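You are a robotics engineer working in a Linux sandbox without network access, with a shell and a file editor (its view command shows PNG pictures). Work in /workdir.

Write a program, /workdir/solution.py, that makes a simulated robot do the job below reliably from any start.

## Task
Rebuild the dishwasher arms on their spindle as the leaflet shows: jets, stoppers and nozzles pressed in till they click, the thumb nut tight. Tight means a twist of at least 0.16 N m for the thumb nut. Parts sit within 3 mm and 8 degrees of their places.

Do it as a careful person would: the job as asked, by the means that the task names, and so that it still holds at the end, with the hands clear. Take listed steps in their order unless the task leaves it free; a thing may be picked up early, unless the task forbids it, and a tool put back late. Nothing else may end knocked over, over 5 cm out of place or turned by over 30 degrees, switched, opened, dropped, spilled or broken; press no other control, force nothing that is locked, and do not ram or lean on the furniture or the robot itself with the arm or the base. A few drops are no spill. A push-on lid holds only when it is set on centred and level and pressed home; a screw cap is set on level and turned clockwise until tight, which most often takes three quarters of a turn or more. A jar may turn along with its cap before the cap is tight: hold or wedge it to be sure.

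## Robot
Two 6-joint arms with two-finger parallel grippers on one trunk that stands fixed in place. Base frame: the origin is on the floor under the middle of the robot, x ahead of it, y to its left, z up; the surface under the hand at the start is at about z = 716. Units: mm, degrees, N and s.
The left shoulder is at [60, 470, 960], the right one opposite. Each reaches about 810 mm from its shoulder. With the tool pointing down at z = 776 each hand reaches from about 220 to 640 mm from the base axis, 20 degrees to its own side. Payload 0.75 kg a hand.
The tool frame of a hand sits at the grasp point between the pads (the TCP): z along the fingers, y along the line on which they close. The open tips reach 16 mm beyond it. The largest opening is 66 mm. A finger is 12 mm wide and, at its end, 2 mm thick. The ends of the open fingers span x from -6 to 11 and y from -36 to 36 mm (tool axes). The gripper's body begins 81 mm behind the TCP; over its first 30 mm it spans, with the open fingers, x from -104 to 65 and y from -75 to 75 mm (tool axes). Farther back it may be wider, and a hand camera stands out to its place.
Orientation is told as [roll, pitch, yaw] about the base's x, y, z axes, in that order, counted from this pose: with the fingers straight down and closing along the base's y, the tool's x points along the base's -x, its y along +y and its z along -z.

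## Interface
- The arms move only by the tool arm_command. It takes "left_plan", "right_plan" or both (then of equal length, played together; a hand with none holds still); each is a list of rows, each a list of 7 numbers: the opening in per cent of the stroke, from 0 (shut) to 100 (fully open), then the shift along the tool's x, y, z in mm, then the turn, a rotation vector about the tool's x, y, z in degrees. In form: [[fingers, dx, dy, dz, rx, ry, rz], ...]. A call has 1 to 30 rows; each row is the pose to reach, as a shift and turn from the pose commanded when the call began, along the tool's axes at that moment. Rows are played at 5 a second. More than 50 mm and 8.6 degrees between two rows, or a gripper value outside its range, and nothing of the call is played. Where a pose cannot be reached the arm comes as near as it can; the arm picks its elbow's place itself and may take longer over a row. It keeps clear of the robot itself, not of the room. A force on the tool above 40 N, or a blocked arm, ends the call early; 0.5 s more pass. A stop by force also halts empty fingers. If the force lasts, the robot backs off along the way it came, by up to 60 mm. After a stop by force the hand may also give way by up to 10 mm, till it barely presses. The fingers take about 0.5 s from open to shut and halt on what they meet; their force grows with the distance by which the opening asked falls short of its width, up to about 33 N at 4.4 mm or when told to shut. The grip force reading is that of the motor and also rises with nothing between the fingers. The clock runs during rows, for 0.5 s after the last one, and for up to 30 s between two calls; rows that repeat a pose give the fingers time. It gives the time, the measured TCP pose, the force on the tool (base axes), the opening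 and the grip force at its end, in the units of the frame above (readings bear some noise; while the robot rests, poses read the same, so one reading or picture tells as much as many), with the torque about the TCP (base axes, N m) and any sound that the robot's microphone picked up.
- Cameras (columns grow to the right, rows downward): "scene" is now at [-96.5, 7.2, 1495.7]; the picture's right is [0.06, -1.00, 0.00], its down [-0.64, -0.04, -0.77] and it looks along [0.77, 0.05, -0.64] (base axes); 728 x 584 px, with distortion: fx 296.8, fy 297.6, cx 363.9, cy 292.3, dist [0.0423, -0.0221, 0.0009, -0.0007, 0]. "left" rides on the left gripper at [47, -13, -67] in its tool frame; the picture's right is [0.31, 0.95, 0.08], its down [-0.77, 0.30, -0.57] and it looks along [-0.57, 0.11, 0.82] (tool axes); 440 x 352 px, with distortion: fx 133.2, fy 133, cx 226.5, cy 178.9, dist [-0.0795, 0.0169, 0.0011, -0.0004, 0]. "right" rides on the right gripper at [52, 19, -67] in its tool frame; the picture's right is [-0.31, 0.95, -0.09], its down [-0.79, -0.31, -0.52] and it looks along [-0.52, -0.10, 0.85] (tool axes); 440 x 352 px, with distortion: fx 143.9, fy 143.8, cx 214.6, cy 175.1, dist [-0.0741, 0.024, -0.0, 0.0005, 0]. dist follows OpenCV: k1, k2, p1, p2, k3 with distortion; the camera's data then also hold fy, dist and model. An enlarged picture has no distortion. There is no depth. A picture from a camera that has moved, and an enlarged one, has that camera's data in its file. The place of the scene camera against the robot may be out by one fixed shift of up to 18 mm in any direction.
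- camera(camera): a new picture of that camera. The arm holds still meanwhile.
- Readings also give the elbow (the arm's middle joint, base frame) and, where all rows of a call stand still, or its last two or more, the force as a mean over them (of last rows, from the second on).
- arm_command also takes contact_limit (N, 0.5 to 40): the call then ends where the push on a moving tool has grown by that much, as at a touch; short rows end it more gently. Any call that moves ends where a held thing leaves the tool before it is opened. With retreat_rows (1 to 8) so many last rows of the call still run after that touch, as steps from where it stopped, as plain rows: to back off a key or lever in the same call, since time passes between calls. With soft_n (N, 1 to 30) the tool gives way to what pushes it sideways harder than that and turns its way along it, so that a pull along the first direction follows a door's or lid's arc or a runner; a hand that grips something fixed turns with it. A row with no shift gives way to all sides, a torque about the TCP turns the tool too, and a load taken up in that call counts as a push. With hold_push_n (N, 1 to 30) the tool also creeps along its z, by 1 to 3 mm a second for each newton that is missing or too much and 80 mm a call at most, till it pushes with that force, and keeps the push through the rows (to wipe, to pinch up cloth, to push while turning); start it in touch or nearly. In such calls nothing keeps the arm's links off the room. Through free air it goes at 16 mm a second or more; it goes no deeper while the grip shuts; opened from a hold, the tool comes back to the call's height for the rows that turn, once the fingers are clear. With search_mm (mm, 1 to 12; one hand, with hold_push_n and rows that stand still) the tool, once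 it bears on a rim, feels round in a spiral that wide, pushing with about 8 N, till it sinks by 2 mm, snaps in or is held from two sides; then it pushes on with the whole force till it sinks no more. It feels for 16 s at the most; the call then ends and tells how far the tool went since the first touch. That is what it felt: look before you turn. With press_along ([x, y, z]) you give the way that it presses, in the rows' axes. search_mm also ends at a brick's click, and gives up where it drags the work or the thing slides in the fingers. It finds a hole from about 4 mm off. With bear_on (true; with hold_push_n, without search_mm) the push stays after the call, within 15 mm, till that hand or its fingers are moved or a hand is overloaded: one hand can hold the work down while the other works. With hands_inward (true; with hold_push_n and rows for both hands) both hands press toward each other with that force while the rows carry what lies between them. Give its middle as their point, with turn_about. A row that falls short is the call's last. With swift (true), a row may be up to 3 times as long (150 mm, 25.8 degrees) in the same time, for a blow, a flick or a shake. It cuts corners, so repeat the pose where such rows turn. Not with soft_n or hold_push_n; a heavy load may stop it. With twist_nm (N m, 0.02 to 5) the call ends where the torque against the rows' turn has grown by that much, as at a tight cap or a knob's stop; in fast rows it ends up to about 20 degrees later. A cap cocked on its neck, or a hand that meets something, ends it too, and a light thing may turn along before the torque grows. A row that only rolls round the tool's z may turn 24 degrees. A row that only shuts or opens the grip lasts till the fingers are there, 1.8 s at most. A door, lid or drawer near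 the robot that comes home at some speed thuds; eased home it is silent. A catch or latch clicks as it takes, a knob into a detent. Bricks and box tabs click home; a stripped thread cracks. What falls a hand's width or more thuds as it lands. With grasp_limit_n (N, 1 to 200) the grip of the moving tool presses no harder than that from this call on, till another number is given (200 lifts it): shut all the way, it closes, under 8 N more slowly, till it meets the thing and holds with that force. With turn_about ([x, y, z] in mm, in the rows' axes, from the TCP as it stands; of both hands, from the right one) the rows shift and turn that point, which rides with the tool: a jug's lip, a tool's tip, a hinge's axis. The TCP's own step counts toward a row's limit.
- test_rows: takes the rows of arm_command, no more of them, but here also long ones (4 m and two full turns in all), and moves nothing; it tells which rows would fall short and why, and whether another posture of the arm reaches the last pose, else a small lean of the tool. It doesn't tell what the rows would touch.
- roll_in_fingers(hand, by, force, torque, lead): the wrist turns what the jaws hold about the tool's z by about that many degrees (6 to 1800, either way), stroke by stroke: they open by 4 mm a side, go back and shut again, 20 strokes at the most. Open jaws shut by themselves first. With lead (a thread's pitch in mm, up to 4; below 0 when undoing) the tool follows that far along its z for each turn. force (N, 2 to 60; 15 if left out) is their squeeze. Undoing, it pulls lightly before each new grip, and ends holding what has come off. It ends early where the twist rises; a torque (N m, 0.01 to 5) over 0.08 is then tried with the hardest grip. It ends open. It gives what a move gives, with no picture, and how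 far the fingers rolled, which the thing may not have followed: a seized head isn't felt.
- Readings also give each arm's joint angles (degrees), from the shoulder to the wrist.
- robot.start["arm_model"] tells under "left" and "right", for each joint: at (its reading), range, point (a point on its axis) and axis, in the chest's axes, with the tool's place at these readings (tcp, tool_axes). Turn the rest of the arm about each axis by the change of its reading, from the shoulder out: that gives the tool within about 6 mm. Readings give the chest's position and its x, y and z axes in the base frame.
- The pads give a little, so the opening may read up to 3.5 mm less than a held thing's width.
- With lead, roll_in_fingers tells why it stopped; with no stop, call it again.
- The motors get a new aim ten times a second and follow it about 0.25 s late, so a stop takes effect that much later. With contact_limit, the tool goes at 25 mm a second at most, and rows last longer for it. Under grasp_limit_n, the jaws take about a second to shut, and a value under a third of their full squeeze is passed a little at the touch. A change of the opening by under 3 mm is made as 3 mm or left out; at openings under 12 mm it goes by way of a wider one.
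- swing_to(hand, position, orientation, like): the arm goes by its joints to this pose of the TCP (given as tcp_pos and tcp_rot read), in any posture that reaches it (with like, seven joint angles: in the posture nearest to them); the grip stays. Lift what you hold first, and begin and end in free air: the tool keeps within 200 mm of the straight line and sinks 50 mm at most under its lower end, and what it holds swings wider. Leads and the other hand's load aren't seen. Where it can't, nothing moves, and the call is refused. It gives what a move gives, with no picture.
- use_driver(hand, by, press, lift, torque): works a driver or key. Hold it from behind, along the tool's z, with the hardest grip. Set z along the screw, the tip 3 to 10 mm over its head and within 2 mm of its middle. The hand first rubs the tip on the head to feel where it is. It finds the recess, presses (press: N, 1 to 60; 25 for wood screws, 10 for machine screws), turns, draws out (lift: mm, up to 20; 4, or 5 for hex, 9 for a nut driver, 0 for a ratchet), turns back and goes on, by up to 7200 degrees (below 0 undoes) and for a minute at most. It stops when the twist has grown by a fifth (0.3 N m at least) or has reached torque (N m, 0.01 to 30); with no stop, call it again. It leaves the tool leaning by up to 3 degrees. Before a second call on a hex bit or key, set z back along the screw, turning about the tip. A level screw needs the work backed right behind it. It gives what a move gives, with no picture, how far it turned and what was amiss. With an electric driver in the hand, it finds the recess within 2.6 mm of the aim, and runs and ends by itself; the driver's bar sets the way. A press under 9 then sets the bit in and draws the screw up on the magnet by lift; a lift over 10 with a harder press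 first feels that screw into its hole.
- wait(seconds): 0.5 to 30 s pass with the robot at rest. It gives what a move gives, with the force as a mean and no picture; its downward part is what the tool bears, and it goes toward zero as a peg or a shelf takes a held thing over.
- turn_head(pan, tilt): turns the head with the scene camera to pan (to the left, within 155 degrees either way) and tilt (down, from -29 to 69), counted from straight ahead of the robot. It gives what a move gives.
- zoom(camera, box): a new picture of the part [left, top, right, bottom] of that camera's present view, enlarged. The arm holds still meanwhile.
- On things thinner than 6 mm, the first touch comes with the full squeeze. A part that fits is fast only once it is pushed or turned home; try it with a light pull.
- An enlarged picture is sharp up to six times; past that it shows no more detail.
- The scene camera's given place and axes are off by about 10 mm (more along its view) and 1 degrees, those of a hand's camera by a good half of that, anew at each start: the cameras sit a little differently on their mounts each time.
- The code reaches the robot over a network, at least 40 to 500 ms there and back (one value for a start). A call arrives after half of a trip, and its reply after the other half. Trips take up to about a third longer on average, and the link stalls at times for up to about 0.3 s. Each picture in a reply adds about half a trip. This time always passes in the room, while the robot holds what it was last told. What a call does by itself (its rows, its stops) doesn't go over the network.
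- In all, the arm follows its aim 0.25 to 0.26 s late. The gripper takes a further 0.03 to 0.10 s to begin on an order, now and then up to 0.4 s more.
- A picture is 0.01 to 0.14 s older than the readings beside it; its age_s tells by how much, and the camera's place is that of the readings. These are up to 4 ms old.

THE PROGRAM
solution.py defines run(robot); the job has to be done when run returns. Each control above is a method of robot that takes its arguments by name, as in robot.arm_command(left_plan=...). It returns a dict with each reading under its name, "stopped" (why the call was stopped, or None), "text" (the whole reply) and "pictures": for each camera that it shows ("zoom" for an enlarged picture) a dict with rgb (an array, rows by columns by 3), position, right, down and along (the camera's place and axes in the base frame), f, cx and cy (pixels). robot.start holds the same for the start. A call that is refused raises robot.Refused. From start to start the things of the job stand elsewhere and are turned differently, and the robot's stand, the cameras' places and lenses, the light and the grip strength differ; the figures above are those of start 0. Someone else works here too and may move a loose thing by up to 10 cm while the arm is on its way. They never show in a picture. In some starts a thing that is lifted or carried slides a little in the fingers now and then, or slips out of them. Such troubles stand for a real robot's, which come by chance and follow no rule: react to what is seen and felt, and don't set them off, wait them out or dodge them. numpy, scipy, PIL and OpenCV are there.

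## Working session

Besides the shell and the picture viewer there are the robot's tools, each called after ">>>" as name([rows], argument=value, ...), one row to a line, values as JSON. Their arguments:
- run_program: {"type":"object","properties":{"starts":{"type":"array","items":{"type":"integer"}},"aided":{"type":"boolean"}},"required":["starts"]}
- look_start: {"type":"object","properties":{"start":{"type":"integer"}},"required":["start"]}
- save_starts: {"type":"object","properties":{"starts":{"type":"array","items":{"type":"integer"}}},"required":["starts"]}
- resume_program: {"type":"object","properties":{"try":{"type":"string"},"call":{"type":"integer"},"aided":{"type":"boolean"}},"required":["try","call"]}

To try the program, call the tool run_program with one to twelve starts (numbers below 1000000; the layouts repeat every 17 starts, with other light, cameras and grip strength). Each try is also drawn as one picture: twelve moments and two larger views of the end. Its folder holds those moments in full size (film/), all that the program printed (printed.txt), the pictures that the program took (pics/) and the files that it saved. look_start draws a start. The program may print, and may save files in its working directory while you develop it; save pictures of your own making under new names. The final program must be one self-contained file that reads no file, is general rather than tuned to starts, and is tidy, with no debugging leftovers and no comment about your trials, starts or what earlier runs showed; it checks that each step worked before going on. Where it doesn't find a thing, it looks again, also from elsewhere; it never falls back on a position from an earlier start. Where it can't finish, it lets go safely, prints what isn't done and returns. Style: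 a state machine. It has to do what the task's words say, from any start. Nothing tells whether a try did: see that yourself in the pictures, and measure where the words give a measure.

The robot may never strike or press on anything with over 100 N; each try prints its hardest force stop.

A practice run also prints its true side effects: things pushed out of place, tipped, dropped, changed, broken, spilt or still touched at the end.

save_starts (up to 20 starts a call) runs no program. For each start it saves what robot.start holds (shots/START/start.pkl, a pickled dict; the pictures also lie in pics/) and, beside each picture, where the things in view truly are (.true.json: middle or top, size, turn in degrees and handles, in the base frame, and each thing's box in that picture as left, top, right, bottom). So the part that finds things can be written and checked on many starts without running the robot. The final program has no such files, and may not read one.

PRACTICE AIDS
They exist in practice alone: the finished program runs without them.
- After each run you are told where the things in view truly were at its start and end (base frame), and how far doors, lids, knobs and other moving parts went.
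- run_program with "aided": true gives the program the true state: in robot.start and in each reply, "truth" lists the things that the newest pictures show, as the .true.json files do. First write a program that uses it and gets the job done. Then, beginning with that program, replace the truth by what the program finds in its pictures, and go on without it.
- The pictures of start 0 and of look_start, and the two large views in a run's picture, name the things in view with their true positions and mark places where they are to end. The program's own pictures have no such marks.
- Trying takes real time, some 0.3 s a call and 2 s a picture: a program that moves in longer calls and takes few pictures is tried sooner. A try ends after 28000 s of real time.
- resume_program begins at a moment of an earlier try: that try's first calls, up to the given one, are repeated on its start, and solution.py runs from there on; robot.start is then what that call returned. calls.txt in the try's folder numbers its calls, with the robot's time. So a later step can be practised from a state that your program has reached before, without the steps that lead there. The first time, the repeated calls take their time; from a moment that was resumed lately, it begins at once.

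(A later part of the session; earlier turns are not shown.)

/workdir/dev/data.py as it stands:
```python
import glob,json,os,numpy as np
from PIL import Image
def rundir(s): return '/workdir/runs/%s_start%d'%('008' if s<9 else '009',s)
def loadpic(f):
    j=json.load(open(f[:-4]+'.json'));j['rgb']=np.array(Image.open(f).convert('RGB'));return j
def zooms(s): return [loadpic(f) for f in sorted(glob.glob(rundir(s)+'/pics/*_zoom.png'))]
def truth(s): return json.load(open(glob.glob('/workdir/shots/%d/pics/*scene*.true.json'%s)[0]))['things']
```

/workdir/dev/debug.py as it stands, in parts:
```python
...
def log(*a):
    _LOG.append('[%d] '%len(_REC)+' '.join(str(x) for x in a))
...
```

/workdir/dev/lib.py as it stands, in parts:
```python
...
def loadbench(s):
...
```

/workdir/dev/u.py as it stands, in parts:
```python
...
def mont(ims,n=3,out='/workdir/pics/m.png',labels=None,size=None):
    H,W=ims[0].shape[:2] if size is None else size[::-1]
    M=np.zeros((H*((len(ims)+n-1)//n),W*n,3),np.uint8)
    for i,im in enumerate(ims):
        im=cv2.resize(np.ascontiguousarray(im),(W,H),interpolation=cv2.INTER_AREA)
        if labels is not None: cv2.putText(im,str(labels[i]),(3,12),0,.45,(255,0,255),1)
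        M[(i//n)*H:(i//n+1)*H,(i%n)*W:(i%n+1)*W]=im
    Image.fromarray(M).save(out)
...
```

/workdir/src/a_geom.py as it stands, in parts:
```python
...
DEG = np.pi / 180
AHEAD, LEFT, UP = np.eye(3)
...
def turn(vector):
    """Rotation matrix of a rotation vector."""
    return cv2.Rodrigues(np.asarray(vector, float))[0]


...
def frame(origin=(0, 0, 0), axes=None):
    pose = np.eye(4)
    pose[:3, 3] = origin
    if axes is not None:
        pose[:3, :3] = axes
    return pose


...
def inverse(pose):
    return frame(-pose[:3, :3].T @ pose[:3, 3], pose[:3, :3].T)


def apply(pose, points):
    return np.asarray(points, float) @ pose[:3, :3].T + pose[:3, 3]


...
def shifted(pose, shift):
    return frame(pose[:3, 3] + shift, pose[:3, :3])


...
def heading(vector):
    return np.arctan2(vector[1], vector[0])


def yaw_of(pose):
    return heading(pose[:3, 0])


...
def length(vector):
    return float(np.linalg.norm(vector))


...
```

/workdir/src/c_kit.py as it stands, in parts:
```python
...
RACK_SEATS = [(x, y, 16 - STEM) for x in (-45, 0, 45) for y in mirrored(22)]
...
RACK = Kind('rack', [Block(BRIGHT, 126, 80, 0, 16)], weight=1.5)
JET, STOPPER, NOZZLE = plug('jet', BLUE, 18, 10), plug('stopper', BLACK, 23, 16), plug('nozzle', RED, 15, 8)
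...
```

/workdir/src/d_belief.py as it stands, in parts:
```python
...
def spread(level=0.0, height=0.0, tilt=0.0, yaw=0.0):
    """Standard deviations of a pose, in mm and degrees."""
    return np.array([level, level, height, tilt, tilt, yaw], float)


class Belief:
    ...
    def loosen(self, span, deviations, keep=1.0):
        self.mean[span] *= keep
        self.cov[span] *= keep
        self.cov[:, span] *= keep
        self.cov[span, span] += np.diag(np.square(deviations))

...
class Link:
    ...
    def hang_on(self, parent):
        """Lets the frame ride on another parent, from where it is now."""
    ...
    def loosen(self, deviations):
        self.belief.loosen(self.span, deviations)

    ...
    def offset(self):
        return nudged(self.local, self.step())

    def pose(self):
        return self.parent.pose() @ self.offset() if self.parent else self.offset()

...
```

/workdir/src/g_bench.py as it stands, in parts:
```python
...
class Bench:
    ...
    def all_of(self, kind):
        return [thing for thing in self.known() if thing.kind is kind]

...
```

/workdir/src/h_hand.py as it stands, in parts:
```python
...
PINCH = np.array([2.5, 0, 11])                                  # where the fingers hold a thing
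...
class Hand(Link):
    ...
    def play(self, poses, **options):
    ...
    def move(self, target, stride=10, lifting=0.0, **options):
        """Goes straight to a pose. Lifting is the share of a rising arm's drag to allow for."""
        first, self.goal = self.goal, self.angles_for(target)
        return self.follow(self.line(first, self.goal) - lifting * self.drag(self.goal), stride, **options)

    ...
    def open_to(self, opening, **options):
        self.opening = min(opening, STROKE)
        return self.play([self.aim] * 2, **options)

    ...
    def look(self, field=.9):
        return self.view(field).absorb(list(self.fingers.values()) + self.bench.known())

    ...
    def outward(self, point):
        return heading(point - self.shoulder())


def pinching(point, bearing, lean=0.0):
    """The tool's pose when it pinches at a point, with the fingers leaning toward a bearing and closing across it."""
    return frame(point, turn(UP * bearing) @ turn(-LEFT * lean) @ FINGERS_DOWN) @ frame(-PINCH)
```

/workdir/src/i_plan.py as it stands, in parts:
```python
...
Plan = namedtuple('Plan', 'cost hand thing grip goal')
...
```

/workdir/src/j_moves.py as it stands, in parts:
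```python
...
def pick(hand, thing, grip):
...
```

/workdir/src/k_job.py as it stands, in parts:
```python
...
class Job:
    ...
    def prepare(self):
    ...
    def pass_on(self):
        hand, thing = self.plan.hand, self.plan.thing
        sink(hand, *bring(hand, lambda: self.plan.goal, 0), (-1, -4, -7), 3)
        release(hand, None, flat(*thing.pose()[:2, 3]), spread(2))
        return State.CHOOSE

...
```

```bash
cd /workdir && cat dev/build.sh dev/debug.py dev/x8.py dev/t11.py dev/sm dev/lg dev/resume.sh dev/replay.py dev/tr.py
```

```text
#!/bin/bash
# build.sh [final | dev | experiment.py]
cd /workdir
if [ "$1" = final ]; then cat src/[a-y]_*.py > solution.py
elif [ "$1" = dev ]; then cat src/[a-y]_*.py dev/debug.py > solution.py
else cat src/[a-y]_*.py "$1" dev/debug.py > solution.py; fi
python3 -m py_compile solution.py && wc -l solution.py

# ================= development only
import pickle as _pk, traceback as _tb, time as _time, io as _io, base64 as _b64, zlib as _zl
np.set_printoptions(suppress=True,linewidth=200,precision=2)
_LOG=[];_REC=[];_SNAP={};_SPY=[None]
def log(*a):
    _LOG.append('[%d] '%len(_REC)+' '.join(str(x) for x in a))
def _strip(r):
    r=dict(r);r['pictures']={k:{a:b for a,b in v.items() if a!='rgb'} for k,v in (r.get('pictures') or {}).items()};return r
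class _Spy:
    def __init__(s,robot): s._r=robot;s.start=robot.start;s.Refused=robot.Refused;_SPY[0]=s
    def __getattr__(s,n):
        def f(**kw):
            try:r=getattr(s._r,n)(**kw)
            except s.Refused as e:
                _REC.append((n,kw,str(e)));log('REFUSED',n,e);raise
            _REC.append((n,kw,_strip(r)))
            if n not in('zoom','camera'):
                h=kw.get('hand') or ('left' if 'left_plan' in kw else 'right');rows=kw.get(h+'_plan')
                extra={k:v for k,v in r.items() if not any(w in k for w in('truth','allow','mean','tcp_','wrist_f','ft_t','gripper_','joint ang','elbow','chest','head pan','text','pictures','stopped','time_s'))}
                log(n[:4],h[0],len(rows) if rows else '',np.round(rows[-1][:4]).astype(int) if rows else '',{k:np.round(np.array(v,float),2).tolist() for k,v in kw.items() if 'plan' not in k and k!='hand'} or '','->',r.get(h+'_tcp_pos'),'F',np.round(r.get(h+'_wrist_force')).astype(int),'w',r.get(h+'_gripper_width'),r.get('stopped') or '',extra or '')
            return r
        return f
_absorb=View.absorb
def _abs(self,things,*a,**k):
    before=self.camera.pose();sc=_absorb(self,things,*a,**k)
    if sc:log('   see',' '.join('%s:%d'%(t.kind.name.split()[0][:4],100*v) for t,v in sc.items()),'cam',(gap(self.camera.pose(),before)/MM_AND_DEGREES).round(1))
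    if '_HOOK' in globals():_HOOK(self,sc)
    return sc
View.absorb=_abs
def _dump(job):
    names={id(v):k for k,v in globals().items() if isinstance(v,Kind) or (isinstance(v,type) and k in('Job','Bench','Hand','Link','Thing','Belief','Chain','Seat','Plan','State','Worker'))}
    names.update({id(v):'FINGERS[%d]'%k for k,v in FINGERS.items()});names[id(_SPY[0])]='_SPY[0]'
    class P(_pk.Pickler):
        def persistent_id(s,o):
            if isinstance(o,np.ndarray) and o.dtype==np.uint8 and o.ndim==3:return 'np.zeros(%r,np.uint8)'%(o.shape,)
            return names.get(id(o))
    f=_io.BytesIO();P(f).dump(job);return _zl.compress(f.getvalue())
def _load(data):
    class U(_pk.Unpickler):
        def persistent_load(s,k):return eval(k,globals())
    return U(_io.BytesIO(_zl.decompress(data))).load()
def _wrap(name):
    g=getattr(Job,name)
    def f(self):
        log('STATE',name,_REC and not isinstance(_REC[-1][2],str) and _REC[-1][2].get('time_s'))
        if '_HOOK' not in globals():_SNAP[len(_REC)]=_SNAP.get(len(_REC)) or _dump(self)
        return g(self)
    setattr(Job,name,f)
for _s in State:
    if hasattr(Job,_s.name.lower()):_wrap(_s.name.lower())
def _trouble(self,*a):
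    Exception.__init__(self,*a);log('TROUBLE',*a)
Trouble.__init__=_trouble
_run=run
def run(robot):
    try:
        spy=_Spy(robot)
        if '_RESUME' in globals():
            job=_load(_b64.b64decode(_RESUME));globals().get('_experiment',Job.run)(job)
        else:_run(spy)
    except Exception:
        log(_tb.format_exc());print(_tb.format_exc()[-260:])
    if '_HOOK' not in globals():
        open('log.txt','w').write('\n'.join(_LOG)+'\n');_pk.dump((robot.start,_REC),open('rec.pkl','wb'));_pk.dump(_SNAP,open('snap.pkl','wb'))

def _screw(self):
    hand, thing, seat = self.plan.hand, self.plan.thing, self.seat
    local = flat(*seat.place, yaw_of(inverse(seat.holder.pose()) @ self.plan.goal))
    sink(hand, *bring(hand, lambda: seat.holder.pose() @ local, 10), np.arange(9, -8, -2), 7)
    for _ in range(3):
        r=hand.read(hand.robot.roll_in_fingers(hand=hand.name,by=720,force=15,torque=.3,lead=1));log('RES',r['text'][:400].replace('\n',' '))
        if r['stopped']:break
    hand.aim,hand.goal,hand.held,hand.opening=hand.reading,hand.angles,None,45
    rise(hand,40);self.fitted[seat]=thing
    return State.CHOOSE
Job.screw=_screw
_choose=Job.choose
def _ch(self):
    s=_choose(self)
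    if s is State.FETCH and self.seat and self.seat.kind is NUT:
        p=apply(self.plan.grip,PINCH);self.plan=self.plan._replace(grip=pinching(p,heading(-self.plan.grip[:3,0]))@frame((2.5,0,0)))
    return s
Job.choose=_ch
def run(robot):
    job=Job(robot);job.state=job.prepare();b=job.bench
    n=Counter(t.kind for t in b.small if t.parent and t.pose()[1,3]<-200)
    job.seats=[s for s in job.seats if s.holder is b.spindle or [q for q in job.seats if q.kind is s.kind][::-1].index(s)<n[s.kind]]
    c=[t['centre'] for r in _REC for t in r[2].get('truth',[]) if t['name']=='thumb nut']
    log('RES nuts',[t.pose()[:2,3] for t in b.all_of(NUT)],c[:1])
    bush=b.all_of(BUSH)[0].pose()[1,3]
    job.run()
import os;os.environ['OPENBLAS_NUM_THREADS']='1'
from lib import *
b,L,R=loadbench(15);rack=b.all_of(STOPPER)[0].parent;end=np.mean([t.local[:3,3] for t in b.all_of(STOPPER)],0)*[1,1,0]
b.wash_arm.put(b.spindle,frame(UP*41),spread())
for y,yaw,k,lean in[(-100,90,.6,45),(-100,70,.6,45),(-100,110,.6,45),(-40,90,.6,45),(-40,70,.6,50),(-100,80,1.1,55),(-100,80,1.4,55)]:
    rack.put(None,flat(300,y,0,yaw*DEG-heading(end)),spread());lean*=DEG
    H=rack.pose()@pinching(end*k+UP*pinch_height(16,lean),heading(-end),lean);L.width=0
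    o=[]
    for t in b.all_of(JET):
        if t.parent is rack:
            L.pose=lambda:H;p=best_plan([R],t,spun(b.wash_arm.pose()@frame((95,0,10)),JET),Relief(b,t,L))
            o.append('%s %.1f'%(t.local[:2,3],p.cost)+(' lean %.0f spin %.0f'%(lean_of(p.grip)/DEG,R.angles_for(p.grip)[5]/DEG) if p.hand else ''))
    print(y,yaw,k,'holder %.1f'%strain(L,H,gripper_skin(0),Relief(b)),*o,sep=' | ')
#!/bin/bash
# sm RUNPREFIX [pattern]
for d in /workdir/runs/$1*; do basename $d; grep "${2:-RES\|TROUBLE\|Error\|heard\|PLAN\|RELAY}" $d/log.txt | sed 's/  */ /g;s/\. / /g;s/\[ /[/g;s/\.0 / /g;s/RES //;s/\(\.[0-9]\)[0-9]*/\1/g;s/(the readings are.*//;s/; the commanded.*//;s/, / /g;s/arm_ //' | cut -c1-${W:-200}; done
#!/bin/bash
# lg RUN FROM TO [grep -v pattern]
awk -v a=$2 -v b=$3 '/^\[/{n=substr($1,2)+0} n>=a&&n<=b&&/^\[/' /workdir/runs/$1/log.txt | grep -v "${4:-NOTHING}" | sed 's/  */ /g;s/\[ /[/g;s/ \]/]/g;s/, / /g;s/fing:[0-9]* //g;s/arm_ //' | cut -c1-${W:-170}
#!/bin/bash
# resume.sh RUNDIR N [experiment.py]: dev build that goes on from snapshot N
cd /workdir; dev/build.sh ${3:-dev}
python3 -c "
import pickle,base64
print('_RESUME=%r'%base64.b64encode(pickle.load(open('runs/$1/snap.pkl','rb'))[$2]))" >> solution.py
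ls -la solution.py
# replay.py rundir [calls to draw...]: runs solution.py against the recorded replies
import os;os.environ['OPENBLAS_NUM_THREADS']='1'
import sys,pickle,glob,json
from u import *
import lib
d=sys.argv[1];d=d if d[0]=='/' else '/workdir/runs/'+d
start,rec=pickle.load(open(d+'/rec.pkl','rb'));want=[int(a) for a in sys.argv[2:]]
files={n:iter(sorted((f for f in glob.glob(d+'/pics/*_%s.png'%n) if '/000_' not in f),key=lambda f:int(os.path.basename(f).split('_')[0]))) for n in('zoom','scene','left','right')}
class End(BaseException):pass
class Mock:
    class Refused(Exception):pass
    i=0
    def __getattr__(s,n):
        def f(**kw):
            if s.i>=len(rec) or (want and s.i>=max(want)):raise End()
            m,k,r=rec[s.i];s.i+=1
            if m!=n:print('diverged at',s.i,m,n);raise End()
            if isinstance(r,str):raise s.Refused(r)
            for c,p in r['pictures'].items():p['rgb']=np.array(Image.open(next(files[c])).convert('RGB'))
            return r
        return f
m=Mock();m.start=start;ims={}
def hook(view,sc):
    if m.i in want:ims[m.i]=lib.drawv(view)
G={'_HOOK':hook};exec(compile(open(os.environ.get('SOL','/workdir/solution.py')).read(),'solution.py','exec'),G)
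if os.environ.get('PRE'):exec(open(os.environ['PRE']).read(),G)
try:G['run'](m)
except End:pass
open('/tmp/replay.txt','w').write('\n'.join(G['_LOG'])+'\n')
if ims:n=len(ims);mont(list(ims.values()),min(n,3),labels=list(ims),size=(880,702) if n<3 else (587,468))
import pickle,sys
run,a,b=sys.argv[1],int(sys.argv[2]),int(sys.argv[3]);cond=sys.argv[4] if len(sys.argv)>4 else "h==22 and y<-100"
st,rec=pickle.load(open('/workdir/runs/%s/rec.pkl'%run,'rb'));last=None
for i in range(a-1,min(b,len(rec))):
    n,k,r=rec[i]
    if isinstance(r,str):continue
    s=[(t['name'].split()[-1][:1],*map(int,t['centre']),t['tilt'])+((int(t['yaw']),) if t['size'][2]!=22 else ()) for t in r.get('truth',[]) if eval(cond,dict(h=t['size'][2],x=t['centre'][0],y=t['centre'][1],z=t['centre'][2],name=t['name']))]
    if s!=last:print(i+1,n[:3],r.get('heard',''),str(s).replace("'",'').replace(',','')[1:-1])
    last=s
```

View /workdir/start0/pics/000_scene.png

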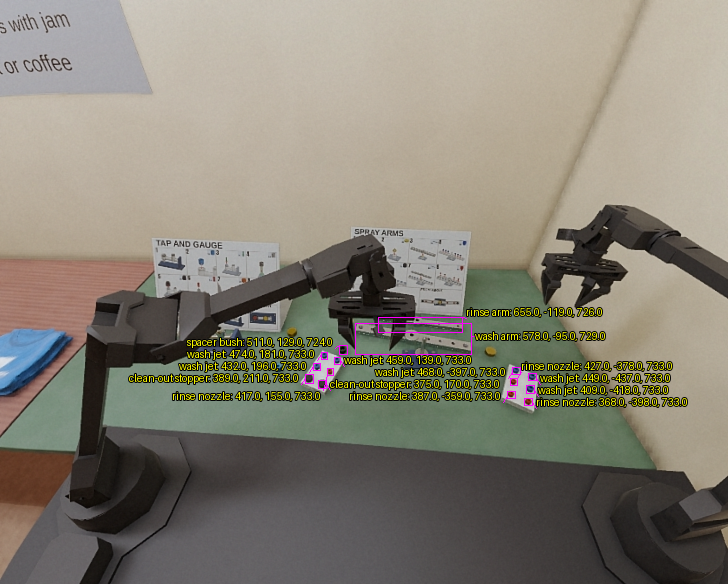

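```bash
cd /workdir && cat dev/lib.py dev/t8.py dev/t9.py dev/t10.py dev/pic.py dev/ed.py dev/u.py; ls runs | tail -8; ls /tmp/*.pkl | head -30; nproc
```

```text
import glob,sys,pickle,time
sys.path.insert(0,'/workdir/dev')
from u import *
from data import *
for _f in sorted(glob.glob('/workdir/src/[a-y]_*.py')): exec(compile(open(_f).read(),_f,'exec'))
def drawv(view,things=None,k=2):
    things=[t for t in view.things if t.found] if things is None else things
    o=view.outline(things);im=cv2.resize(view.rgb.clip(0,255).astype(np.uint8),None,fx=k,fy=k,interpolation=cv2.INTER_CUBIC)
    if len(o.pixels):
        e,c=view.nearest_edges(o,2)
        for p,a,b in zip(o.pixels,e,c): cv2.circle(im,tuple(((p+.5)*k*16-8).astype(int)),14,(0,255,0) if b>.5 and abs(a)<1.2 else (255,0,0),-1,cv2.LINE_AA,4)
    return im
def recpics(d):
    st,rec=pickle.load(open(d+'/rec.pkl','rb'));fs=iter(sorted(glob.glob(d+'/pics/*_zoom.png'),key=lambda f:int(os.path.basename(f).split('_')[0])))
    return st,rec,{i+1:next(fs,None) for i,(n,k,r) in enumerate(rec) if n=='zoom'}
def loadbench(s):
    import __main__
    b,chart=pickle.load(open('/tmp/bench%d.pkl'%s,'rb'));K={k.name:k for k in globals().values() if isinstance(k,Kind)}
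    for t in b.things:t.kind=K[t.kind.name.replace('tray','rack')]
    b.fingers=[]
    b.robot=type('R',(),dict(start=pickle.load(open('/workdir/shots/%d/start.pkl'%s,'rb'))))
    tr={t['name']:np.array(t['centre']) for t in truth(s)};A=[];B=[]
    for t in(b.wash_arm,b.rinse_arm,b.small[0],b.small[1]):A.append(tr[t.kind.name][:2]);B.append(t.pose()[:2,3])
    A,B=np.array(A),np.array(B);a,c=(A-A.mean(0))@[1,1j],(B-B.mean(0))@[1,1j];R=turn(UP*np.angle((c*a.conj()).sum()))
    b.base.put(None,frame(np.r_[B.mean(0)-R[:2,:2]@A.mean(0),-truth(s)[0]['foot_top_z'][0]],R),spread())
    return b,Hand(b,'left'),Hand(b,'right')
from lib import *
from scipy.optimize import least_squares
for s in():
    b,chart=pickle.load(open('/tmp/bench%d.pkl'%s,'rb'));v=View(zooms(s)[3],b.camera,[]);T=b.camera.pose()
    g=v.rgb.mean(2).clip(0,255).astype(np.uint8);L=cv2.createLineSegmentDetector().detect(g)[0][:,0];d=L[:,2:]-L[:,:2];ln=np.hypot(*d.T)
    ray=lambda p:np.c_[(p-v.centre)/v.focal,np.ones(len(p))]@T[:3,:3].T
    k=(ln>50)&(abs(d[:,1])>2*abs(d[:,0]));N=unit(np.cross(ray(L[k,:2]),ray(L[k,2:])))*ln[k,None];w=np.ones(len(N))
    for i in range(10):u=np.linalg.svd(N*w[:,None])[2][2];w=1/np.sqrt(1+(N@u/.3)**2)
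    print(s,'leaflet lean',np.degrees(np.arccos(abs(u[2]))))
N={0:(542,-362,589,286),1:(630,-313,542,283),2:(508,-494,583,166),3:(518,-399,498,339),4:(696,171,597,175),5:(448,139,583,248),6:(569,-407,532,197),7:(561,124,582,221),8:(577,202,556,293),9:(538,126,538,192),10:(562,-386,560,198),11:(524,55,594,186),12:(474,171,530,175),13:(578,103,543,189),14:(645,-403,614,256),15:(647,122,588,206),16:(584,-387,541,362)}
R=[]
for s,n in N.items():
    b,chart=pickle.load(open('/tmp/bench%d.pkl'%s,'rb'));views=[View(z,b.camera,[]) for z in zooms(s)[:3]];row=[]
    for j in(0,1):
        p=chart.along_sight(np.r_[n[2*j:2*j+2],16.],9);v=max(views,key=lambda v:v.project(p)[1]);x=np.r_[p[:2],31+j,16,1+j];z0=3*(1-j)
        eye=v.camera.pose()[:3,3]-[p[0],p[1],0]
        def pts(x):
            r=Drum(0,31+j,z0,16,(.3,1+j)).outline(eye,1);P,Tn,No=(np.vstack([a[i] for a in r]) for i in range(3))
            rad=np.hypot(P[:,0],P[:,1]);top=P[:,2]>15.9;sh=(P[:,2]>14.9-j)&~top
            Q=P.copy();Q[:,:2]*=((rad+(x[2]-31-j)/2-top*(x[4]-1-j))/rad)[:,None];Q[:,2]+=(top|sh)*(x[3]-16)-sh*(x[4]-1-j)
            return Q+[x[0],x[1],0],Tn,No
        for reach in(5,3,2):
            P,Tn,No=pts(x);uv=v.project(P)[0];nn=unit(v.project(P+.01*Tn)[0]-uv)[:,::-1]*(1,-1);nn*=np.sign(((v.project(P+.01*No)[0]-uv)*nn).sum(1))[:,None]
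            e,c=v.nearest_edges(Outline(uv,nn,np.full(len(uv),BRASS),0,0),reach)
            x=least_squares(lambda x:np.r_[c*(((v.project(pts(x)[0])[0]-uv)*nn).sum(1)-e),(x[4]-1-j)*10],x,loss='soft_l1',f_scale=.5).x
        low=(P[:,2]<z0+.5)&(nn[:,1]>.6);G=lambda k:cv2.remap(v.light,(uv+nn*k)[low][None].astype(np.float32),None,1)[0,:,1].mean()
        row+=[*x[2:4],G(2.2)/G(14)]
    R.append(row)
R=np.array(R);print(R.mean(0),R.min(0),R.max(0),(R[:,3:]-R[:,:3]).min(0),sep='\n')
print(R.T)
import os;os.environ['OPENBLAS_NUM_THREADS']='1'
from lib import *
ims=[]
for s in range(17):
    b,L,R=loadbench(s);o=[];t0=time.time()
    ims.append(np.dstack([(np.sqrt(Relief(b).heights.T[::-1,::-1]/280)*255).astype(np.uint8)]*3))
    for t in ():
        if t.found:p=best_plan([L,R],t,spun(flat(320,-40),t.kind),Relief(b,t));o.append('%.1f'%p.cost)
    for t,z in((b.wash_arm,41),(b.rinse_arm,83)):
        rel=Relief(b,t);p=best_plan([L,R],t,spun(b.spindle.pose()@frame(UP*z),t.kind),rel)
        o.append('| %.1f'%p.cost+(' %s crowd %.1f lean %.0f z %.0f q %s'%(p.hand.name[0],rel.crowding(p.grip,gripper_skin(t.kind.width+11)),np.degrees(np.arccos(-p.grip[2,2])),apply(p.grip,PINCH)[2],(p.hand.angles_for(p.grip)/DEG).round().astype(int)[2:]) if p.hand else ''))
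        t.put(b.spindle,frame(UP*(z+12)),spread())
    print(s,*o,'%.0fs'%(time.time()-t0))
mont(ims[:12],4,size=(399,231))
from lib import *
for s in range(17):
    b,L,R=loadbench(s);p=b.spindle.pose()[:3,3]
    print(s,apply(inverse(b.base.pose()),p).round(),'%.0f'%length((p-R.shoulder())[:2]),[int(R.angles_for(pinching(p+UP*z,R.outward(p)))[2]/DEG) for z in(110,130,160)])
print(R.chain.upper,R.chain.fore,R.chain.hand,R.chain.shoulder)
from lib import *
st,rec,f=recpics('/workdir/runs/'+sys.argv[1]);n=list(map(int,sys.argv[2:]))
mont([np.array(Image.open(f[i]).convert('RGB')) for i in n],min(len(n),3),labels=n,size=(440,352) if len(n)>2 else (660,528))
def sub(f,a,b,n=1):
    import glob
    f=glob.glob('/workdir/src/%s_*.py'%f)[0] if len(f)==1 else f
    s=open(f).read();assert a in s,(f,a);open(f,'w').write(s.replace(a,b,n))
import numpy as np, cv2
from PIL import Image
np.set_printoptions(suppress=True,linewidth=200,precision=2)
def mont(ims,n=3,out='/workdir/pics/m.png',labels=None,size=None):
    H,W=ims[0].shape[:2] if size is None else size[::-1]
    M=np.zeros((H*((len(ims)+n-1)//n),W*n,3),np.uint8)
    for i,im in enumerate(ims):
        im=cv2.resize(np.ascontiguousarray(im),(W,H),interpolation=cv2.INTER_AREA)
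        if labels is not None: cv2.putText(im,str(labels[i]),(3,12),0,.45,(255,0,255),1)
        M[(i//n)*H:(i//n+1)*H,(i%n)*W:(i%n+1)*W]=im
    Image.fromarray(M).save(out)
def plot(series,size=(800,230),title=''):
    W,H=size;im=np.full((H,W,3),255,np.uint8);lo=min(np.min(s) for s in series);hi=max(np.max(s) for s in series)
    for s,c in zip(series,[(0,0,255),(255,0,0),(0,160,0),(0,0,0)]):
        P=np.c_[np.linspace(5,W-5,len(s)),H-8-(np.array(s)-lo)/(hi-lo+1e-9)*(H-16)].astype(np.int32);cv2.polylines(im,[P],False,c,1,cv2.LINE_AA)
        for p in P:cv2.circle(im,tuple(map(int,p)),2,c,-1)
    cv2.putText(im,'%s %.2f..%.2f'%(title,lo,hi),(3,12),0,.45,(0,0,0));return im
021_start3
022_start13
022_start15
022_start3
023_start5
023_start7
024_start5
024_start7
/tmp/bench0.pkl
/tmp/bench1.pkl
/tmp/bench10.pkl
/tmp/bench11.pkl
/tmp/bench12.pkl
/tmp/bench13.pkl
/tmp/bench14.pkl
/tmp/bench15.pkl
/tmp/bench16.pkl
/tmp/bench2.pkl
/tmp/bench3.pkl
/tmp/bench4.pkl
/tmp/bench5.pkl
/tmp/bench6.pkl
/tmp/bench7.pkl
/tmp/bench8.pkl
/tmp/bench9.pkl
/tmp/off1.pkl
/tmp/off2.pkl
2
```

```bash
cd /workdir && cat dev/x5.py dev/x6.py dev/x7.py | cut -c1-220; ls runs | tr '\n' ' '
```

```text
def run(robot):
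    global rise
    job=Job(robot);job.prepare();b=job.bench;real=rise;k=int(robot.start['right_tcp_pos'][0]*10)
    def state(hand,ref=None):
        r=_REC[-1][2];p=hand.reading[:3,3]
        T=sorted([t for t in r['truth'] if t['size'][2]==22 and length((t['centre']-p)[:2])<115],key=lambda t:length((t['centre']-p)[:2]))
        return np.array([t['centre']+[t['tilt'],t['yaw']] for t in T])
    for hand in job.hands:
        job.use(hand);tray=min(b.all_of(TRAY),key=lambda t:length(t.pose()[:3,3]-hand.shoulder()))
        for n,thing in enumerate(sorted([t for t in b.small if t.parent is tray],key=lambda t:length(t.pose()[:3,3]-hand.shoulder()))):
            seat=thing.local[:2,3];p=thing.pose()[:3,3];out=hand.outward(p)
            to=unit((tray.pose()[:3,3]-p)*[1,1,0])
            bearing=out+np.clip(wrapped(heading(to)-out,np.pi),-60*DEG,60*DEG);d=turn(UP*bearing)[:,0];d*=np.sign(d@to)
            grip=pinching(p+UP*16.3+d*3,bearing)
            if hand.spare_reach(grip)<35:continue
            try:
                rise=lambda h,z:None;pick(hand,thing,grip);rise=real
            except Trouble:
                rise=real;hand.open_to(40);rise(hand,40);continue
            s0=state(hand);z0=s0[0,2];T=hand.pose();ax=np.cross(UP,d)
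            def test(name):
                hand.move(shifted(T,UP*8),4,lifting=1);s=state(hand);ok=s[1:,2].max()-z0<2.5
                log('RES',name,thing.kind.name,seat,'free' if ok else 'TIGHT',s[:,2]-z0)
                hand.move(shifted(T,UP*3),4)
                return ok
            ok=test('plain')
            k+=not ok
            for attempt in range(0 if ok else 3):
                name='JTL'[(k+attempt)%3]
                try:
                  if name=='J':
                    hand.move(T,lifting=.6);A=hand.aim
                    hand.play([shifted(A,UP*45),shifted(A,UP*14),shifted(A,UP*14)],swift=True);s=state(hand);log('RES  jerk',s[:,2]-z0)
                    if s[1:,2].max()-z0<2.5:break
                    hand.goal=hand.angles;hand.move(shifted(T,UP*3),4)
                  if name=='T':
                    D=shifted(T,-UP*6);hand.move(D,4)
                    for a in(25,-25,0):
                        hand.move(nudged(frame(p),np.r_[0,0,0,UP*a*DEG])@frame(-p)@D);s=state(hand);log('RES  twist',a,(s[:2]-s0[:2]).ravel(),hand.force)
                    hand.move(shifted(T,UP*3),4)
                  if name=='L':
                    c=p+UP*10+d*8.5;D=shifted(T,-UP*4);hand.move(D,4)
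                    for a in(6,12,18,24):
                        hand.move(shifted(nudged(frame(c),np.r_[0,0,0,ax*a*DEG])@frame(-c)@T,-UP*4));s=state(hand);log('RES  lever',a,(s[:2]-s0[:2]).ravel(),hand.force)
                    hand.view();hand.open_to(26);rise(hand,3);s=state(hand);log('RES  let go',(s[:2]-s0[:2]).ravel())
                    hand.move(shifted(T,UP*20));tray.loosen(spread(3,0,0,3));hand.look();T=shifted(T,(thing.pose()[:3,3]-p)*[1,1,0]);p=thing.pose()[:3,3]
                    for z in(8,3,0):hand.lower(shifted(T,UP*z),PINCH)
                    hand.open_to(0)
                except Trouble:pass
                if name!='J' and test(name):break
            if state(hand)[0,2]-z0>9:
                log('RES out');return
            hand.open_to(thing.kind.width+11);rise(hand,30)


def run(robot):
    global rise
    job=Job(robot);job.hands=job.hands[::-1];job.prepare();b=job.bench;real=rise;k=int(robot.start['right_tcp_pos'][0]*10)
    def state(hand):
        r=_REC[-1][2];p=apply(hand.reading,UP*20)
        T=sorted([t for t in r['truth'] if t['size'][2]==22 and length((t['centre']-p)[:2])<115],key=lambda t:length((t['centre']-p)[:2]))
        return np.array([t['centre']+[t['tilt'],t['yaw']] for t in T])
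    hand=job.hands[1];tray=b.all_of(STOPPER)[0].parent
    for n,thing in enumerate([t for t in b.all_of(JET) if t.parent is tray]):
        k+=1;off,ang,down=[(3,25,5),(4.5,25,5),(1,30,5),(3,25,9)][k%4]
        seat=thing.local[:2,3];p=thing.pose()[:3,3];out=hand.outward(p)
        rel=Relief(b,thing);free=widened(rel.heights,32)==0
        spots=[q for q in CHART[::8,::8].reshape(-1,3) if q[0]>265 and free[cells(q)] and 300<length((q-hand.shoulder())[:2])<520 and abs(q[1]+110)<420 and length(q-tray.pose()[:3,3])>185]
        job.plan=Plan(0,hand,thing,None,frame(min(spots,key=lambda q:length(q-tray.pose()[:3,3])),thing.pose()[:3,:3]))
        to=unit((tray.pose()[:3,3]-p)*[1,1,0])
        bearing=out+np.clip(wrapped(heading(to)-out,np.pi),-60*DEG,60*DEG);d=turn(UP*bearing)[:,0];sg=np.sign(d@to);d*=sg
        rise=lambda h,z:None;ot=hand.open_to;hand.open_to=lambda o:ot(o,grasp_limit_n=6);pick(hand,thing,pinching(p+UP*16.3+d*off,bearing));rise=real;del hand.open_to
        s0=state(hand);z0=s0[0,2];T=hand.pose();ax=np.cross(UP,d);c=apply(T,PINCH+UP*5.5)+d*5.5
        log('RES new',seat,'off,ang,down',off,ang,down,'side',sg,'rel',round(wrapped(heading(d)-out)/DEG),thing.offset()[:3,3])
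        at=lambda a,z:shifted(nudged(frame(c),np.r_[0,0,0,ax*a*DEG])@frame(-c)@T,UP*z)
        for stroke in range(7):
            hand.open_to(23,grasp_limit_n=200);hand.move(at(0,-down),4);s1=state(hand);hand.open_to(0);w=hand.width
            hand.move(at(ang/2,-down));s2=state(hand);hand.move(at(ang,-down));s=state(hand)
            log('RES  lever',stroke,'z',s1[0,2]-z0,s2[0,2]-z0,'now',s[0]-s0[0],'others',s[1:,2].max()-z0,len(s),'F',hand.force.round(),'w',w,hand.width,'lean',round(np.arccos(-hand.pose()[2,2])/DEG))
            if stroke%3==0:hand.view()
            if s[0,2]-z0>=10:break
        rise(hand,8);s=state(hand);log('RES end',s[:,2]-z0)
        if s[1:,2].max()-z0>2.5:
            hand.move(at(ang,0),4);hand.open_to(29);hand.held=None;thing.put(tray,frame(np.r_[seat,6]),spread(1,5,1));rise(hand,30);tray.loosen(spread(3,0,0,3));hand.look();continue
        tray.loosen(spread(3,0,0,3));thing.loosen(spread(5,6,20));rise(hand,20);hand.look();log('RES held',thing.offset()[:3,3],thing.offset()[:3,2])
        try:job.pass_on()
        except Trouble:return


def run(robot):
    job=Job(robot);job.hands=job.hands[::-1];job.prepare();b=job.bench
    def state(hand):
        r=_REC[-1][2];p=apply(hand.reading,UP*20)
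        T=sorted([t for t in r['truth'] if t['size'][2]==22 and length((t['centre']-p)[:2])<115],key=lambda t:length((t['centre']-p)[:2]))
        return np.array([t['centre']+[t['tilt'],t['yaw']] for t in T])
    hand=job.hands[1];tray=b.all_of(STOPPER)[0].parent;jets=[t for t in b.all_of(JET) if t.parent is tray]
    V=[(1,12.5,5,35,200,0),(-1,12.5,5,35,200,0),(1,11,0,20,200,12),(1,14,5,35,200,0),(1,12,0,25,10,0),(1,12,15,40,200,0),(-1,14,0,30,200,0),(1,11,0,25,200,0),(-1,11,0,20,10,12),(1,13,0,15,200,0)]
    k={3:0,15:3,13:7}[min({3:(378,-378),15:(394,-384),13:(361,-352)}.items(),key=lambda kv:length(np.mean([t['centre'][:2] for t in robot.start['truth'] if t['size'][2]==22 and t['centre'][1]<-100],0)-kv[1]))[0]]
    for n,thing in enumerate(jets):
      side,L,a0,a1,force,tw=V[k+n]   # side: sign of the finger edge (tool x) that is toward the jet
      seat=thing.local[:2,3];p=thing.pose()[:3,3];out=hand.outward(p)
      d=unit((tray.pose()[:3,3]-p)*[1,1,0]);bearing=heading(d*side)
      bearing=out+np.clip(wrapped(bearing-out),-150*DEG,150*DEG);d=turn(UP*bearing)[:,0]*side
      corner=np.array([2.5-5.5*side,0,16.5]);ax=np.cross(UP,d)
      def at(a,z,t=0):
          q=np.r_[p[:2],16];R=turn(UP*t*DEG)
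          return frame(q+R@d*L+UP*z,R@turn(ax*a*DEG)@turn(UP*bearing)@FINGERS_DOWN)@frame(-corner)
      try:
        hand.opening=27;tray.loosen(spread(3,0,0,2));approach(hand,lambda:at(a0,12),corner,hand.look)
        s0=state(hand);z0=s0[0,2];log('RES new',seat,V[k+n],'rel',round(wrapped(heading(d)-out)/DEG))
        for stroke in range(4):
            for z in(4,0,-3):
                p=thing.pose()[:3,3];hand.lower(at(a0,z),corner,np.array([.5,.5,.3*(z>0)]))
            hand.open_to(0,grasp_limit_n=6);hand.open_to(0,grasp_limit_n=force);w=hand.width
            tray.loosen(spread(1.5,0,0,1));hand.look();x=apply(inverse(hand.pose())@thing.pose(),UP*12)[0]
            A=np.linspace(a0,a1,7)[1:]
            hand.follow([hand.angles_for(shifted(at(a,-3,tw*(-1)**i*(i<5)),hand.trim)) for i,a in enumerate(A)],10);hand.goal=hand.chain.angles(hand.aim);s=state(hand)
            log('RES  lever',stroke,'L',round(abs(x-corner[0]),1),'now',s[0]-s0[0],'others',s[1:,2].max()-z0,len(s),'F',hand.force.round(),'w',w,hand.width)
            if s[0,2]-z0>=6:break
            hand.open_to(27);hand.move(at(a0,9),lifting=1);tray.loosen(spread(2,0,0,2));thing.loosen(spread(0,1.5));hand.look();p=thing.pose()[:3,3]
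        if s[0,2]-z0>=6:
            rise(hand,8);s=state(hand);log('RES end',s[:,2]-z0);hand.move(at(a1,3),4);hand.open_to(27)
      except Trouble:hand.open_to(27)
      rise(hand,30)
002_start1 003_start0 004_start0 005_start0 005_start1 006_start0 007_start0 008_start0 008_start1 008_start2 008_start3 008_start4 008_start5 008_start6 008_start7 008_start8 009_start10 009_start11 009_start12 009_start13 009_start14 009_start15 009_start16 009_start9 010_start0 011_start1 011_start2 012_start0 012_start2 013_start0 013_start1 014_start0 014_start1 015_start3 016_start0 016_start1 017_start0 017_start1 017_start9 018_start1 018_start9 019_start1 019_start9 020_start0 020_start1 020_start18 020_start9 021_start15 021_start3 022_start13 022_start15 022_start3 023_start5 023_start7 024_start5 024_start7 
```

```bash
cd /workdir/dev && cat > t12.py <<'E'
import os;os.environ['OPENBLAS_NUM_THREADS']='1'
from lib import *
ims=[]
for s in range(17):
    b,L,R=loadbench(s);B=inverse(b.base.pose());o=[]
    for r in b.all_of(RACK):
        T=B@r.pose();g={tuple(t.local[:2,3].round()):t.kind.name[0] for t in b.small if t.parent is r}
        o.append('%s %d %s'%(T[:2,3].round().astype(int),yaw_of(T)/DEG,''.join(g.get((x,y),'-') for x,y,z in RACK_SEATS)))
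    T=B@b.spindle.pose();print(s,T[:2,3].round().astype(int),int(yaw_of(T)/DEG),*o,sep=' | ')
    _,c=pickle.load(open('/tmp/bench%d.pkl'%s,'rb'));ims.append(c.rgb.clip(0,255).astype(np.uint8).transpose(1,0,2)[::-1,::-1])
mont([ims[i] for i in(1,2,3,5,8,14)],2,size=(570,330),labels=(1,2,3,5,8,14))
E
python3 t12.py
```

```text
0 | [ 497 -121] | -87 | [424 175] -19 ssnjjj | [ 420 -399] -24 nnjnjj
1 | [468 -95] | -86 | [363 150] -130 jjjnjn | [ 385 -389] -158 ssnnjj
2 | [ 465 -179] | -94 | [395 118] -157 jnjjjj | [ 381 -453] -131 ssjnnn
3 | [408 -97] | -87 | [298 178] -179 jjnn-n | [ 379 -378] -143 ssjjjn
4 | [ 481 -140] | -92 | [421 183] -4 njjjjj | [ 437 -447] -9 nnnjss
5 | [ 466 -156] | -92 | [ 343 -470] -168 jjjnjn | [398  34] -30 jjnnss
6 | [ 460 -159] | -92 | [474 105] -156 jjnnjj | [ 445 -463] -149 ssnjjn
7 | [ 467 -169] | -93 | [380 111] -13 ssnjjn | [ 460 -413] -45 jnnjjj
8 | [ 474 -127] | -87 | [ 473 -384] -157 jnnjnj | [348 176] -134 ssnjjj
9 | [ 406 -186] | -97 | [362  58] -36 jnnjjj | [ 357 -487] -138 ssnjnj
10 | [ 458 -156] | -93 | [373 148] -160 jjjnjn | [ 403 -382] -135 ssnjnj
11 | [ 447 -196] | -97 | [ 314 -448] -156 njnnnj | [382  67] -167 ssjjjj
12 | [ 467 -153] | -93 | [406  95] -155 jnjnjj | [ 464 -437] -172 ssnjjn
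13 | [ 483 -161] | -93 | [415  87] -162 njjjnn | [ 361 -351] -16 jjnjss
14 | [ 453 -164] | -94 | [400  71] -134 jjnnjj | [ 409 -433] -6 nnjjss
15 | [ 465 -160] | -94 | [420 113] -44 njnjnn | [ 394 -384] -170 ssjjjj
16 | [ 475 -103] | -84 | [394 159] -22 jjnnnj | [ 398 -354] -158 ssjjnj
```

View /workdir/pics/m.png

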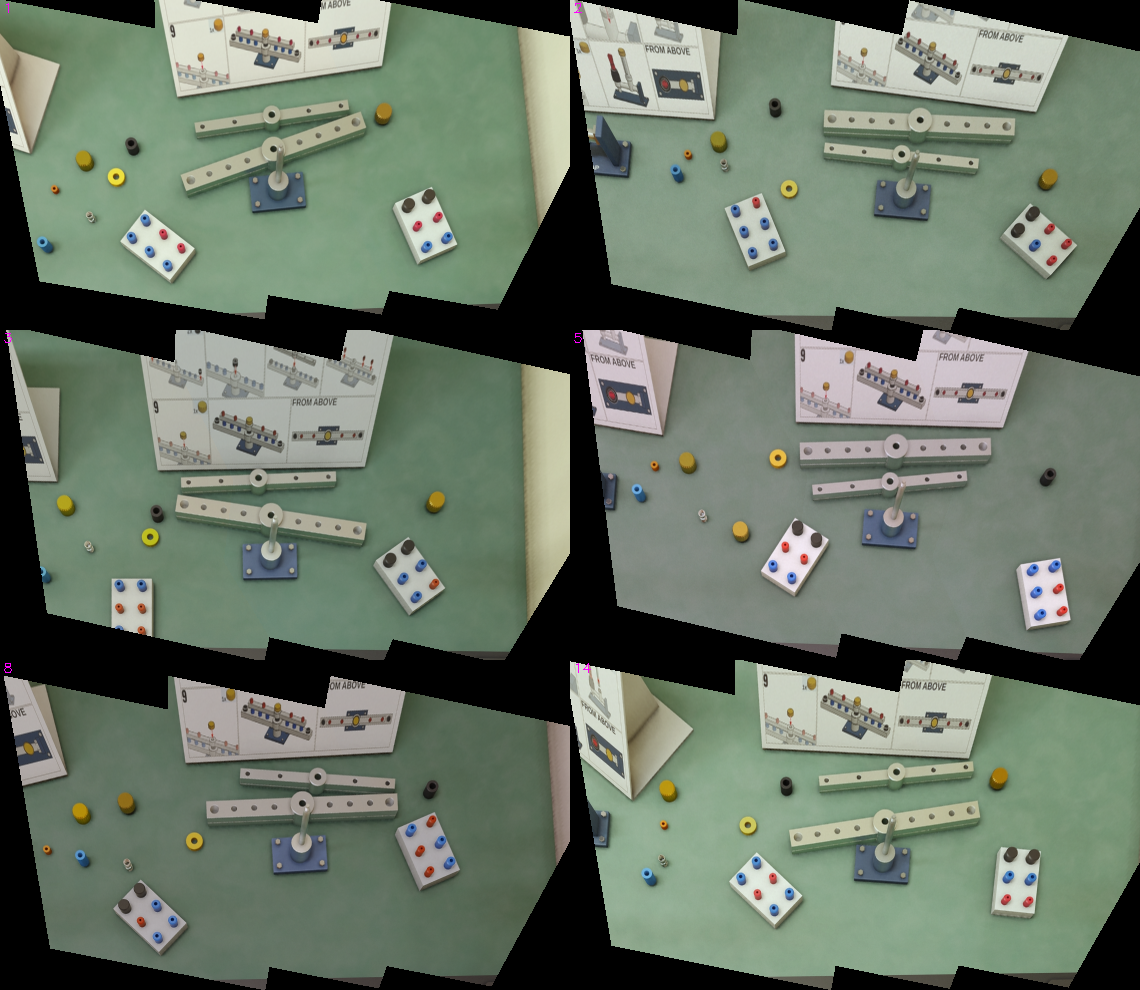

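```bash
cd /workdir && grep -h "twist\|jerk" runs/02[01]*/log.txt | cut -c1-150 | head -12; cat > dev/x9.py <<'E'


def run(robot):
    global rise
    job=Job(robot);job.hands=job.hands[::-1];job.prepare();b=job.bench;real=rise
    def state(hand):
        r=_REC[-1][2];p=apply(hand.reading,UP*20)
        T=sorted([t for t in r['truth'] if t['size'][2]==22 and length((t['centre']-p)[:2])<125],key=lambda t:length((t['centre']-p)[:2]))
        S=np.array([t['centre']+[t['tilt'],t['yaw']] for t in T],float)
        return np.r_[S[0,2],S[1:,2].max(),S[1:,2].min(),S[0,3],S[0,4],heading(S[1:,:2].mean(0)-S[0,:2])/DEG,len(S)]
    hand=job.hands[1];rack=b.all_of(STOPPER)[0].parent;jets=[t for t in b.all_of(JET) if t.parent is rack]
    k=len(jets)+int(rack.pose()[0,3])
    for n,thing in enumerate(jets):
      force,amp,step,swift=[(200,16,.25,False),(8,16,.25,False),(200,12,.25,True),(8,12,.25,True)][(k+n)%4]
      p=thing.pose()[:3,3]
      try:
        rise=lambda h,z:None;ot=hand.open_to;hand.open_to=lambda o:ot(o,grasp_limit_n=6);pick(hand,thing,pinching(p+UP*18,hand.outward(p))@frame(AHEAD*PINCH));rise=real;del hand.open_to
        hand.open_to(0,grasp_limit_n=force);T=hand.pose();s0=state(hand);s0[[1,2]]=s0[0];s0[-1]=0
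        log('RES new',thing.offset()[:3,3],force,amp,step,swift,'out',apply(inverse(rack.pose()),p)[:2].round())
        sp=lambda A,a,z=0:shifted(A@frame(axes=turn(UP*a*DEG)),UP*z)
        A=hand.aim
        for seq in([8,16],[8,0,-8,-16],[-8,0]):
            r=hand.play([sp(A,a) for a in seq]);log('RES  rest',seq[-1],state(hand)-s0,r['right_ft_torque'][2])
        hand.move(T,lifting=.7);A=hand.aim;z=0
        for c in range(8):
            seq=([amp,-amp]*9+[amp,0]) if swift else [8,16,8,0,-8,-16,-8,0]*2;zs=z+np.linspace(0,2.5,len(seq)+1)[1:];z=zs[-1]
            hand.play([sp(A,a,q) for a,q in zip(seq,zs)],**({'swift':True} if swift else {}));s=state(hand)-s0
            log('RES  up',z,round(hand.pose()[2,3]-T[2,3],1),s)
            if s[0]>=9 or s[2]>=3:break
        hand.goal=hand.angles
        if s[0]>=7 and s[1]<2:
            rise(hand,25);job.plan=Plan(0,hand,thing,None,frame((300,-260+50*n,0),thing.pose()[:3,:3]));job.pass_on();log('RES  stands',state(hand));continue
        hand.move(shifted(T,UP*3),4);hand.open_to(29);hand.held=None;thing.hang_on(rack)
      except Trouble:hand.open_to(29);hand.held=None;rise=real
      rise(hand,30);rack.loosen(spread(5,0,0,6));hand.look()
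E
dev/build.sh dev/x9.py
```

```text
    hand.play([shifted(A,UP*45),shifted(A,UP*14),shifted(A,UP*14)],swift=True);s=state(hand);log('RES  jerk',s[:,2]-z0)
    hand.play([shifted(A,UP*45),shifted(A,UP*14),shifted(A,UP*14)],swift=True);s=state(hand);log('RES  jerk',s[:,2]-z0)
    hand.play([shifted(A,UP*45),shifted(A,UP*14),shifted(A,UP*14)],swift=True);s=state(hand);log('RES  jerk',s[:,2]-z0)
1477 solution.py
```

>>> run_program(starts=[15,16], aided=true)

```text
start 15: the program ran to its end; ended at 192 s after 133 calls; force stops 0; side effects: none; picture: runs/025_start15/film.png
truly, at the start (base frame, mm): thrust washer middle [519.0, 42.0, 722.0], turned -114.0 degrees; wash arm middle [545.0, -168.0, 732.0], turned -106.0 degrees; spacer bush middle [510.0, -422.0, 727.0], turned -126.0 degrees; rinse arm middle [617.0, -176.0, 729.0], turned -100.0 degrees; wash jet middle [402.0, 160.0, 736.0], turned 60.0 degrees; wash jet middle [397.0, -405.0, 736.0], turned -38.0 degrees; wash jet middle [435.0, 129.0, 736.0], turned 96.0 degrees; wash jet middle [346.0, -369.0, 736.0], turned -159.0 degrees; wash jet middle [353.0, -413.0, 736.0], turned -128.0 degrees; wash jet middle [390.0, -362.0, 736.0], turned 84.0 degrees; clean-out stopper middle [434.0, -355.0, 736.0], turned 27.0 degrees; clean-out stopper middle [441.0, -398.0, 736.0], turned -160.0 degrees; rinse nozzle middle [404.0, 97.0, 736.0], turned -114.0 degrees; rinse nozzle middle [467.0, 97.0, 736.0], turned -33.0 degrees; rinse nozzle middle [437.0, 66.0, 736.0], turned -24.0 degrees; rinse nozzle middle [372.0, 128.0, 736.0], turned -158.0 degrees
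truly, at the end (base frame, mm): thrust washer middle [519.0, 42.0, 722.0], turned -114.0 degrees; wash arm middle [545.0, -168.0, 732.0], turned -106.0 degrees; spacer bush middle [510.0, -422.0, 727.0], turned -126.0 degrees; rinse arm middle [617.0, -176.0, 729.0], turned -100.0 degrees; wash jet middle [402.0, 160.0, 736.0], turned 60.0 degrees; wash jet middle [393.0, -410.0, 737.0], turned -35.0 degrees; wash jet middle [435.0, 129.0, 736.0], turned 96.0 degrees; wash jet middle [341.0, -374.0, 737.0], turned -155.0 degrees; wash jet middle [349.0, -417.0, 737.0], turned -125.0 degrees; wash jet middle [386.0, -366.0, 737.0], turned 85.0 degrees; clean-out stopper middle [429.0, -359.0, 736.0], turned 55.0 degrees; clean-out stopper middle [437.0, -402.0, 736.0], turned 167.0 degrees; rinse nozzle middle [404.0, 97.0, 736.0], turned -114.0 degrees; rinse nozzle middle [467.0, 97.0, 736.0], turned -33.0 degrees; rinse nozzle middle [437.0, 66.0, 736.0], turned -24.0 degrees; rinse nozzle middle [372.0, 128.0, 736.0], turned -158.0 degrees

start 16: the program ran to its end; ended at 154 s after 106 calls; force stops 0; side effects: none; picture: runs/025_start16/film.png
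truly, at the start (base frame, mm): thrust washer middle [630.0, 163.0, 729.0], turned -107.0 degrees; wash arm middle [556.0, -108.0, 739.0], turned -87.0 degrees; spacer bush middle [522.0, 267.0, 734.0], turned -75.0 degrees; rinse arm middle [607.0, -57.0, 736.0], turned -89.0 degrees; wash jet middle [360.0, 196.0, 743.0], turned 104.0 degrees; wash jet middle [390.0, -333.0, 743.0], turned 129.0 degrees; wash jet middle [364.0, -390.0, 743.0], turned 3.0 degrees; wash jet middle [343.0, 156.0, 743.0], turned -109.0 degrees; wash jet middle [443.0, 162.0, 743.0], turned 9.0 degrees; wash jet middle [406.0, -374.0, 743.0], turned 95.0 degrees; clean-out stopper middle [432.0, -317.0, 743.0], turned -134.0 degrees; clean-out stopper middle [448.0, -358.0, 743.0], turned -44.0 degrees; rinse nozzle middle [348.0, -349.0, 743.0], turned 106.0 degrees; rinse nozzle middle [402.0, 179.0, 743.0], turned -152.0 degrees; rinse nozzle middle [385.0, 138.0, 743.0], turned -132.0 degrees; rinse nozzle middle [426.0, 121.0, 743.0], turned -32.0 degrees
truly, at the end (base frame, mm): thrust washer middle [630.0, 163.0, 729.0], turned -107.0 degrees; wash arm middle [556.0, -108.0, 739.0], turned -87.0 degrees; spacer bush middle [522.0, 267.0, 734.0], turned -75.0 degrees; rinse arm middle [607.0, -57.0, 736.0], turned -89.0 degrees; wash jet middle [360.0, 196.0, 743.0], turned 104.0 degrees; wash jet middle [391.0, -338.0, 744.0], turned 123.0 degrees; wash jet middle [361.0, -394.0, 744.0], turned 3.0 degrees; wash jet middle [343.0, 156.0, 743.0], turned -109.0 degrees; wash jet middle [443.0, 162.0, 743.0], turned 9.0 degrees; wash jet middle [404.0, -380.0, 743.0], turned 93.0 degrees; clean-out stopper middle [435.0, -324.0, 745.0], turned -117.0 degrees; clean-out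 stopper middle [448.0, -367.0, 743.0], turned -7.0 degrees; rinse nozzle middle [348.0, -355.0, 747.0], turned 91.0 degrees; rinse nozzle middle [402.0, 179.0, 743.0], turned -152.0 degrees; rinse nozzle middle [385.0, 138.0, 743.0], turned -132.0 degrees; rinse nozzle middle [426.0, 121.0, 743.0], turned -32.0 degrees
```

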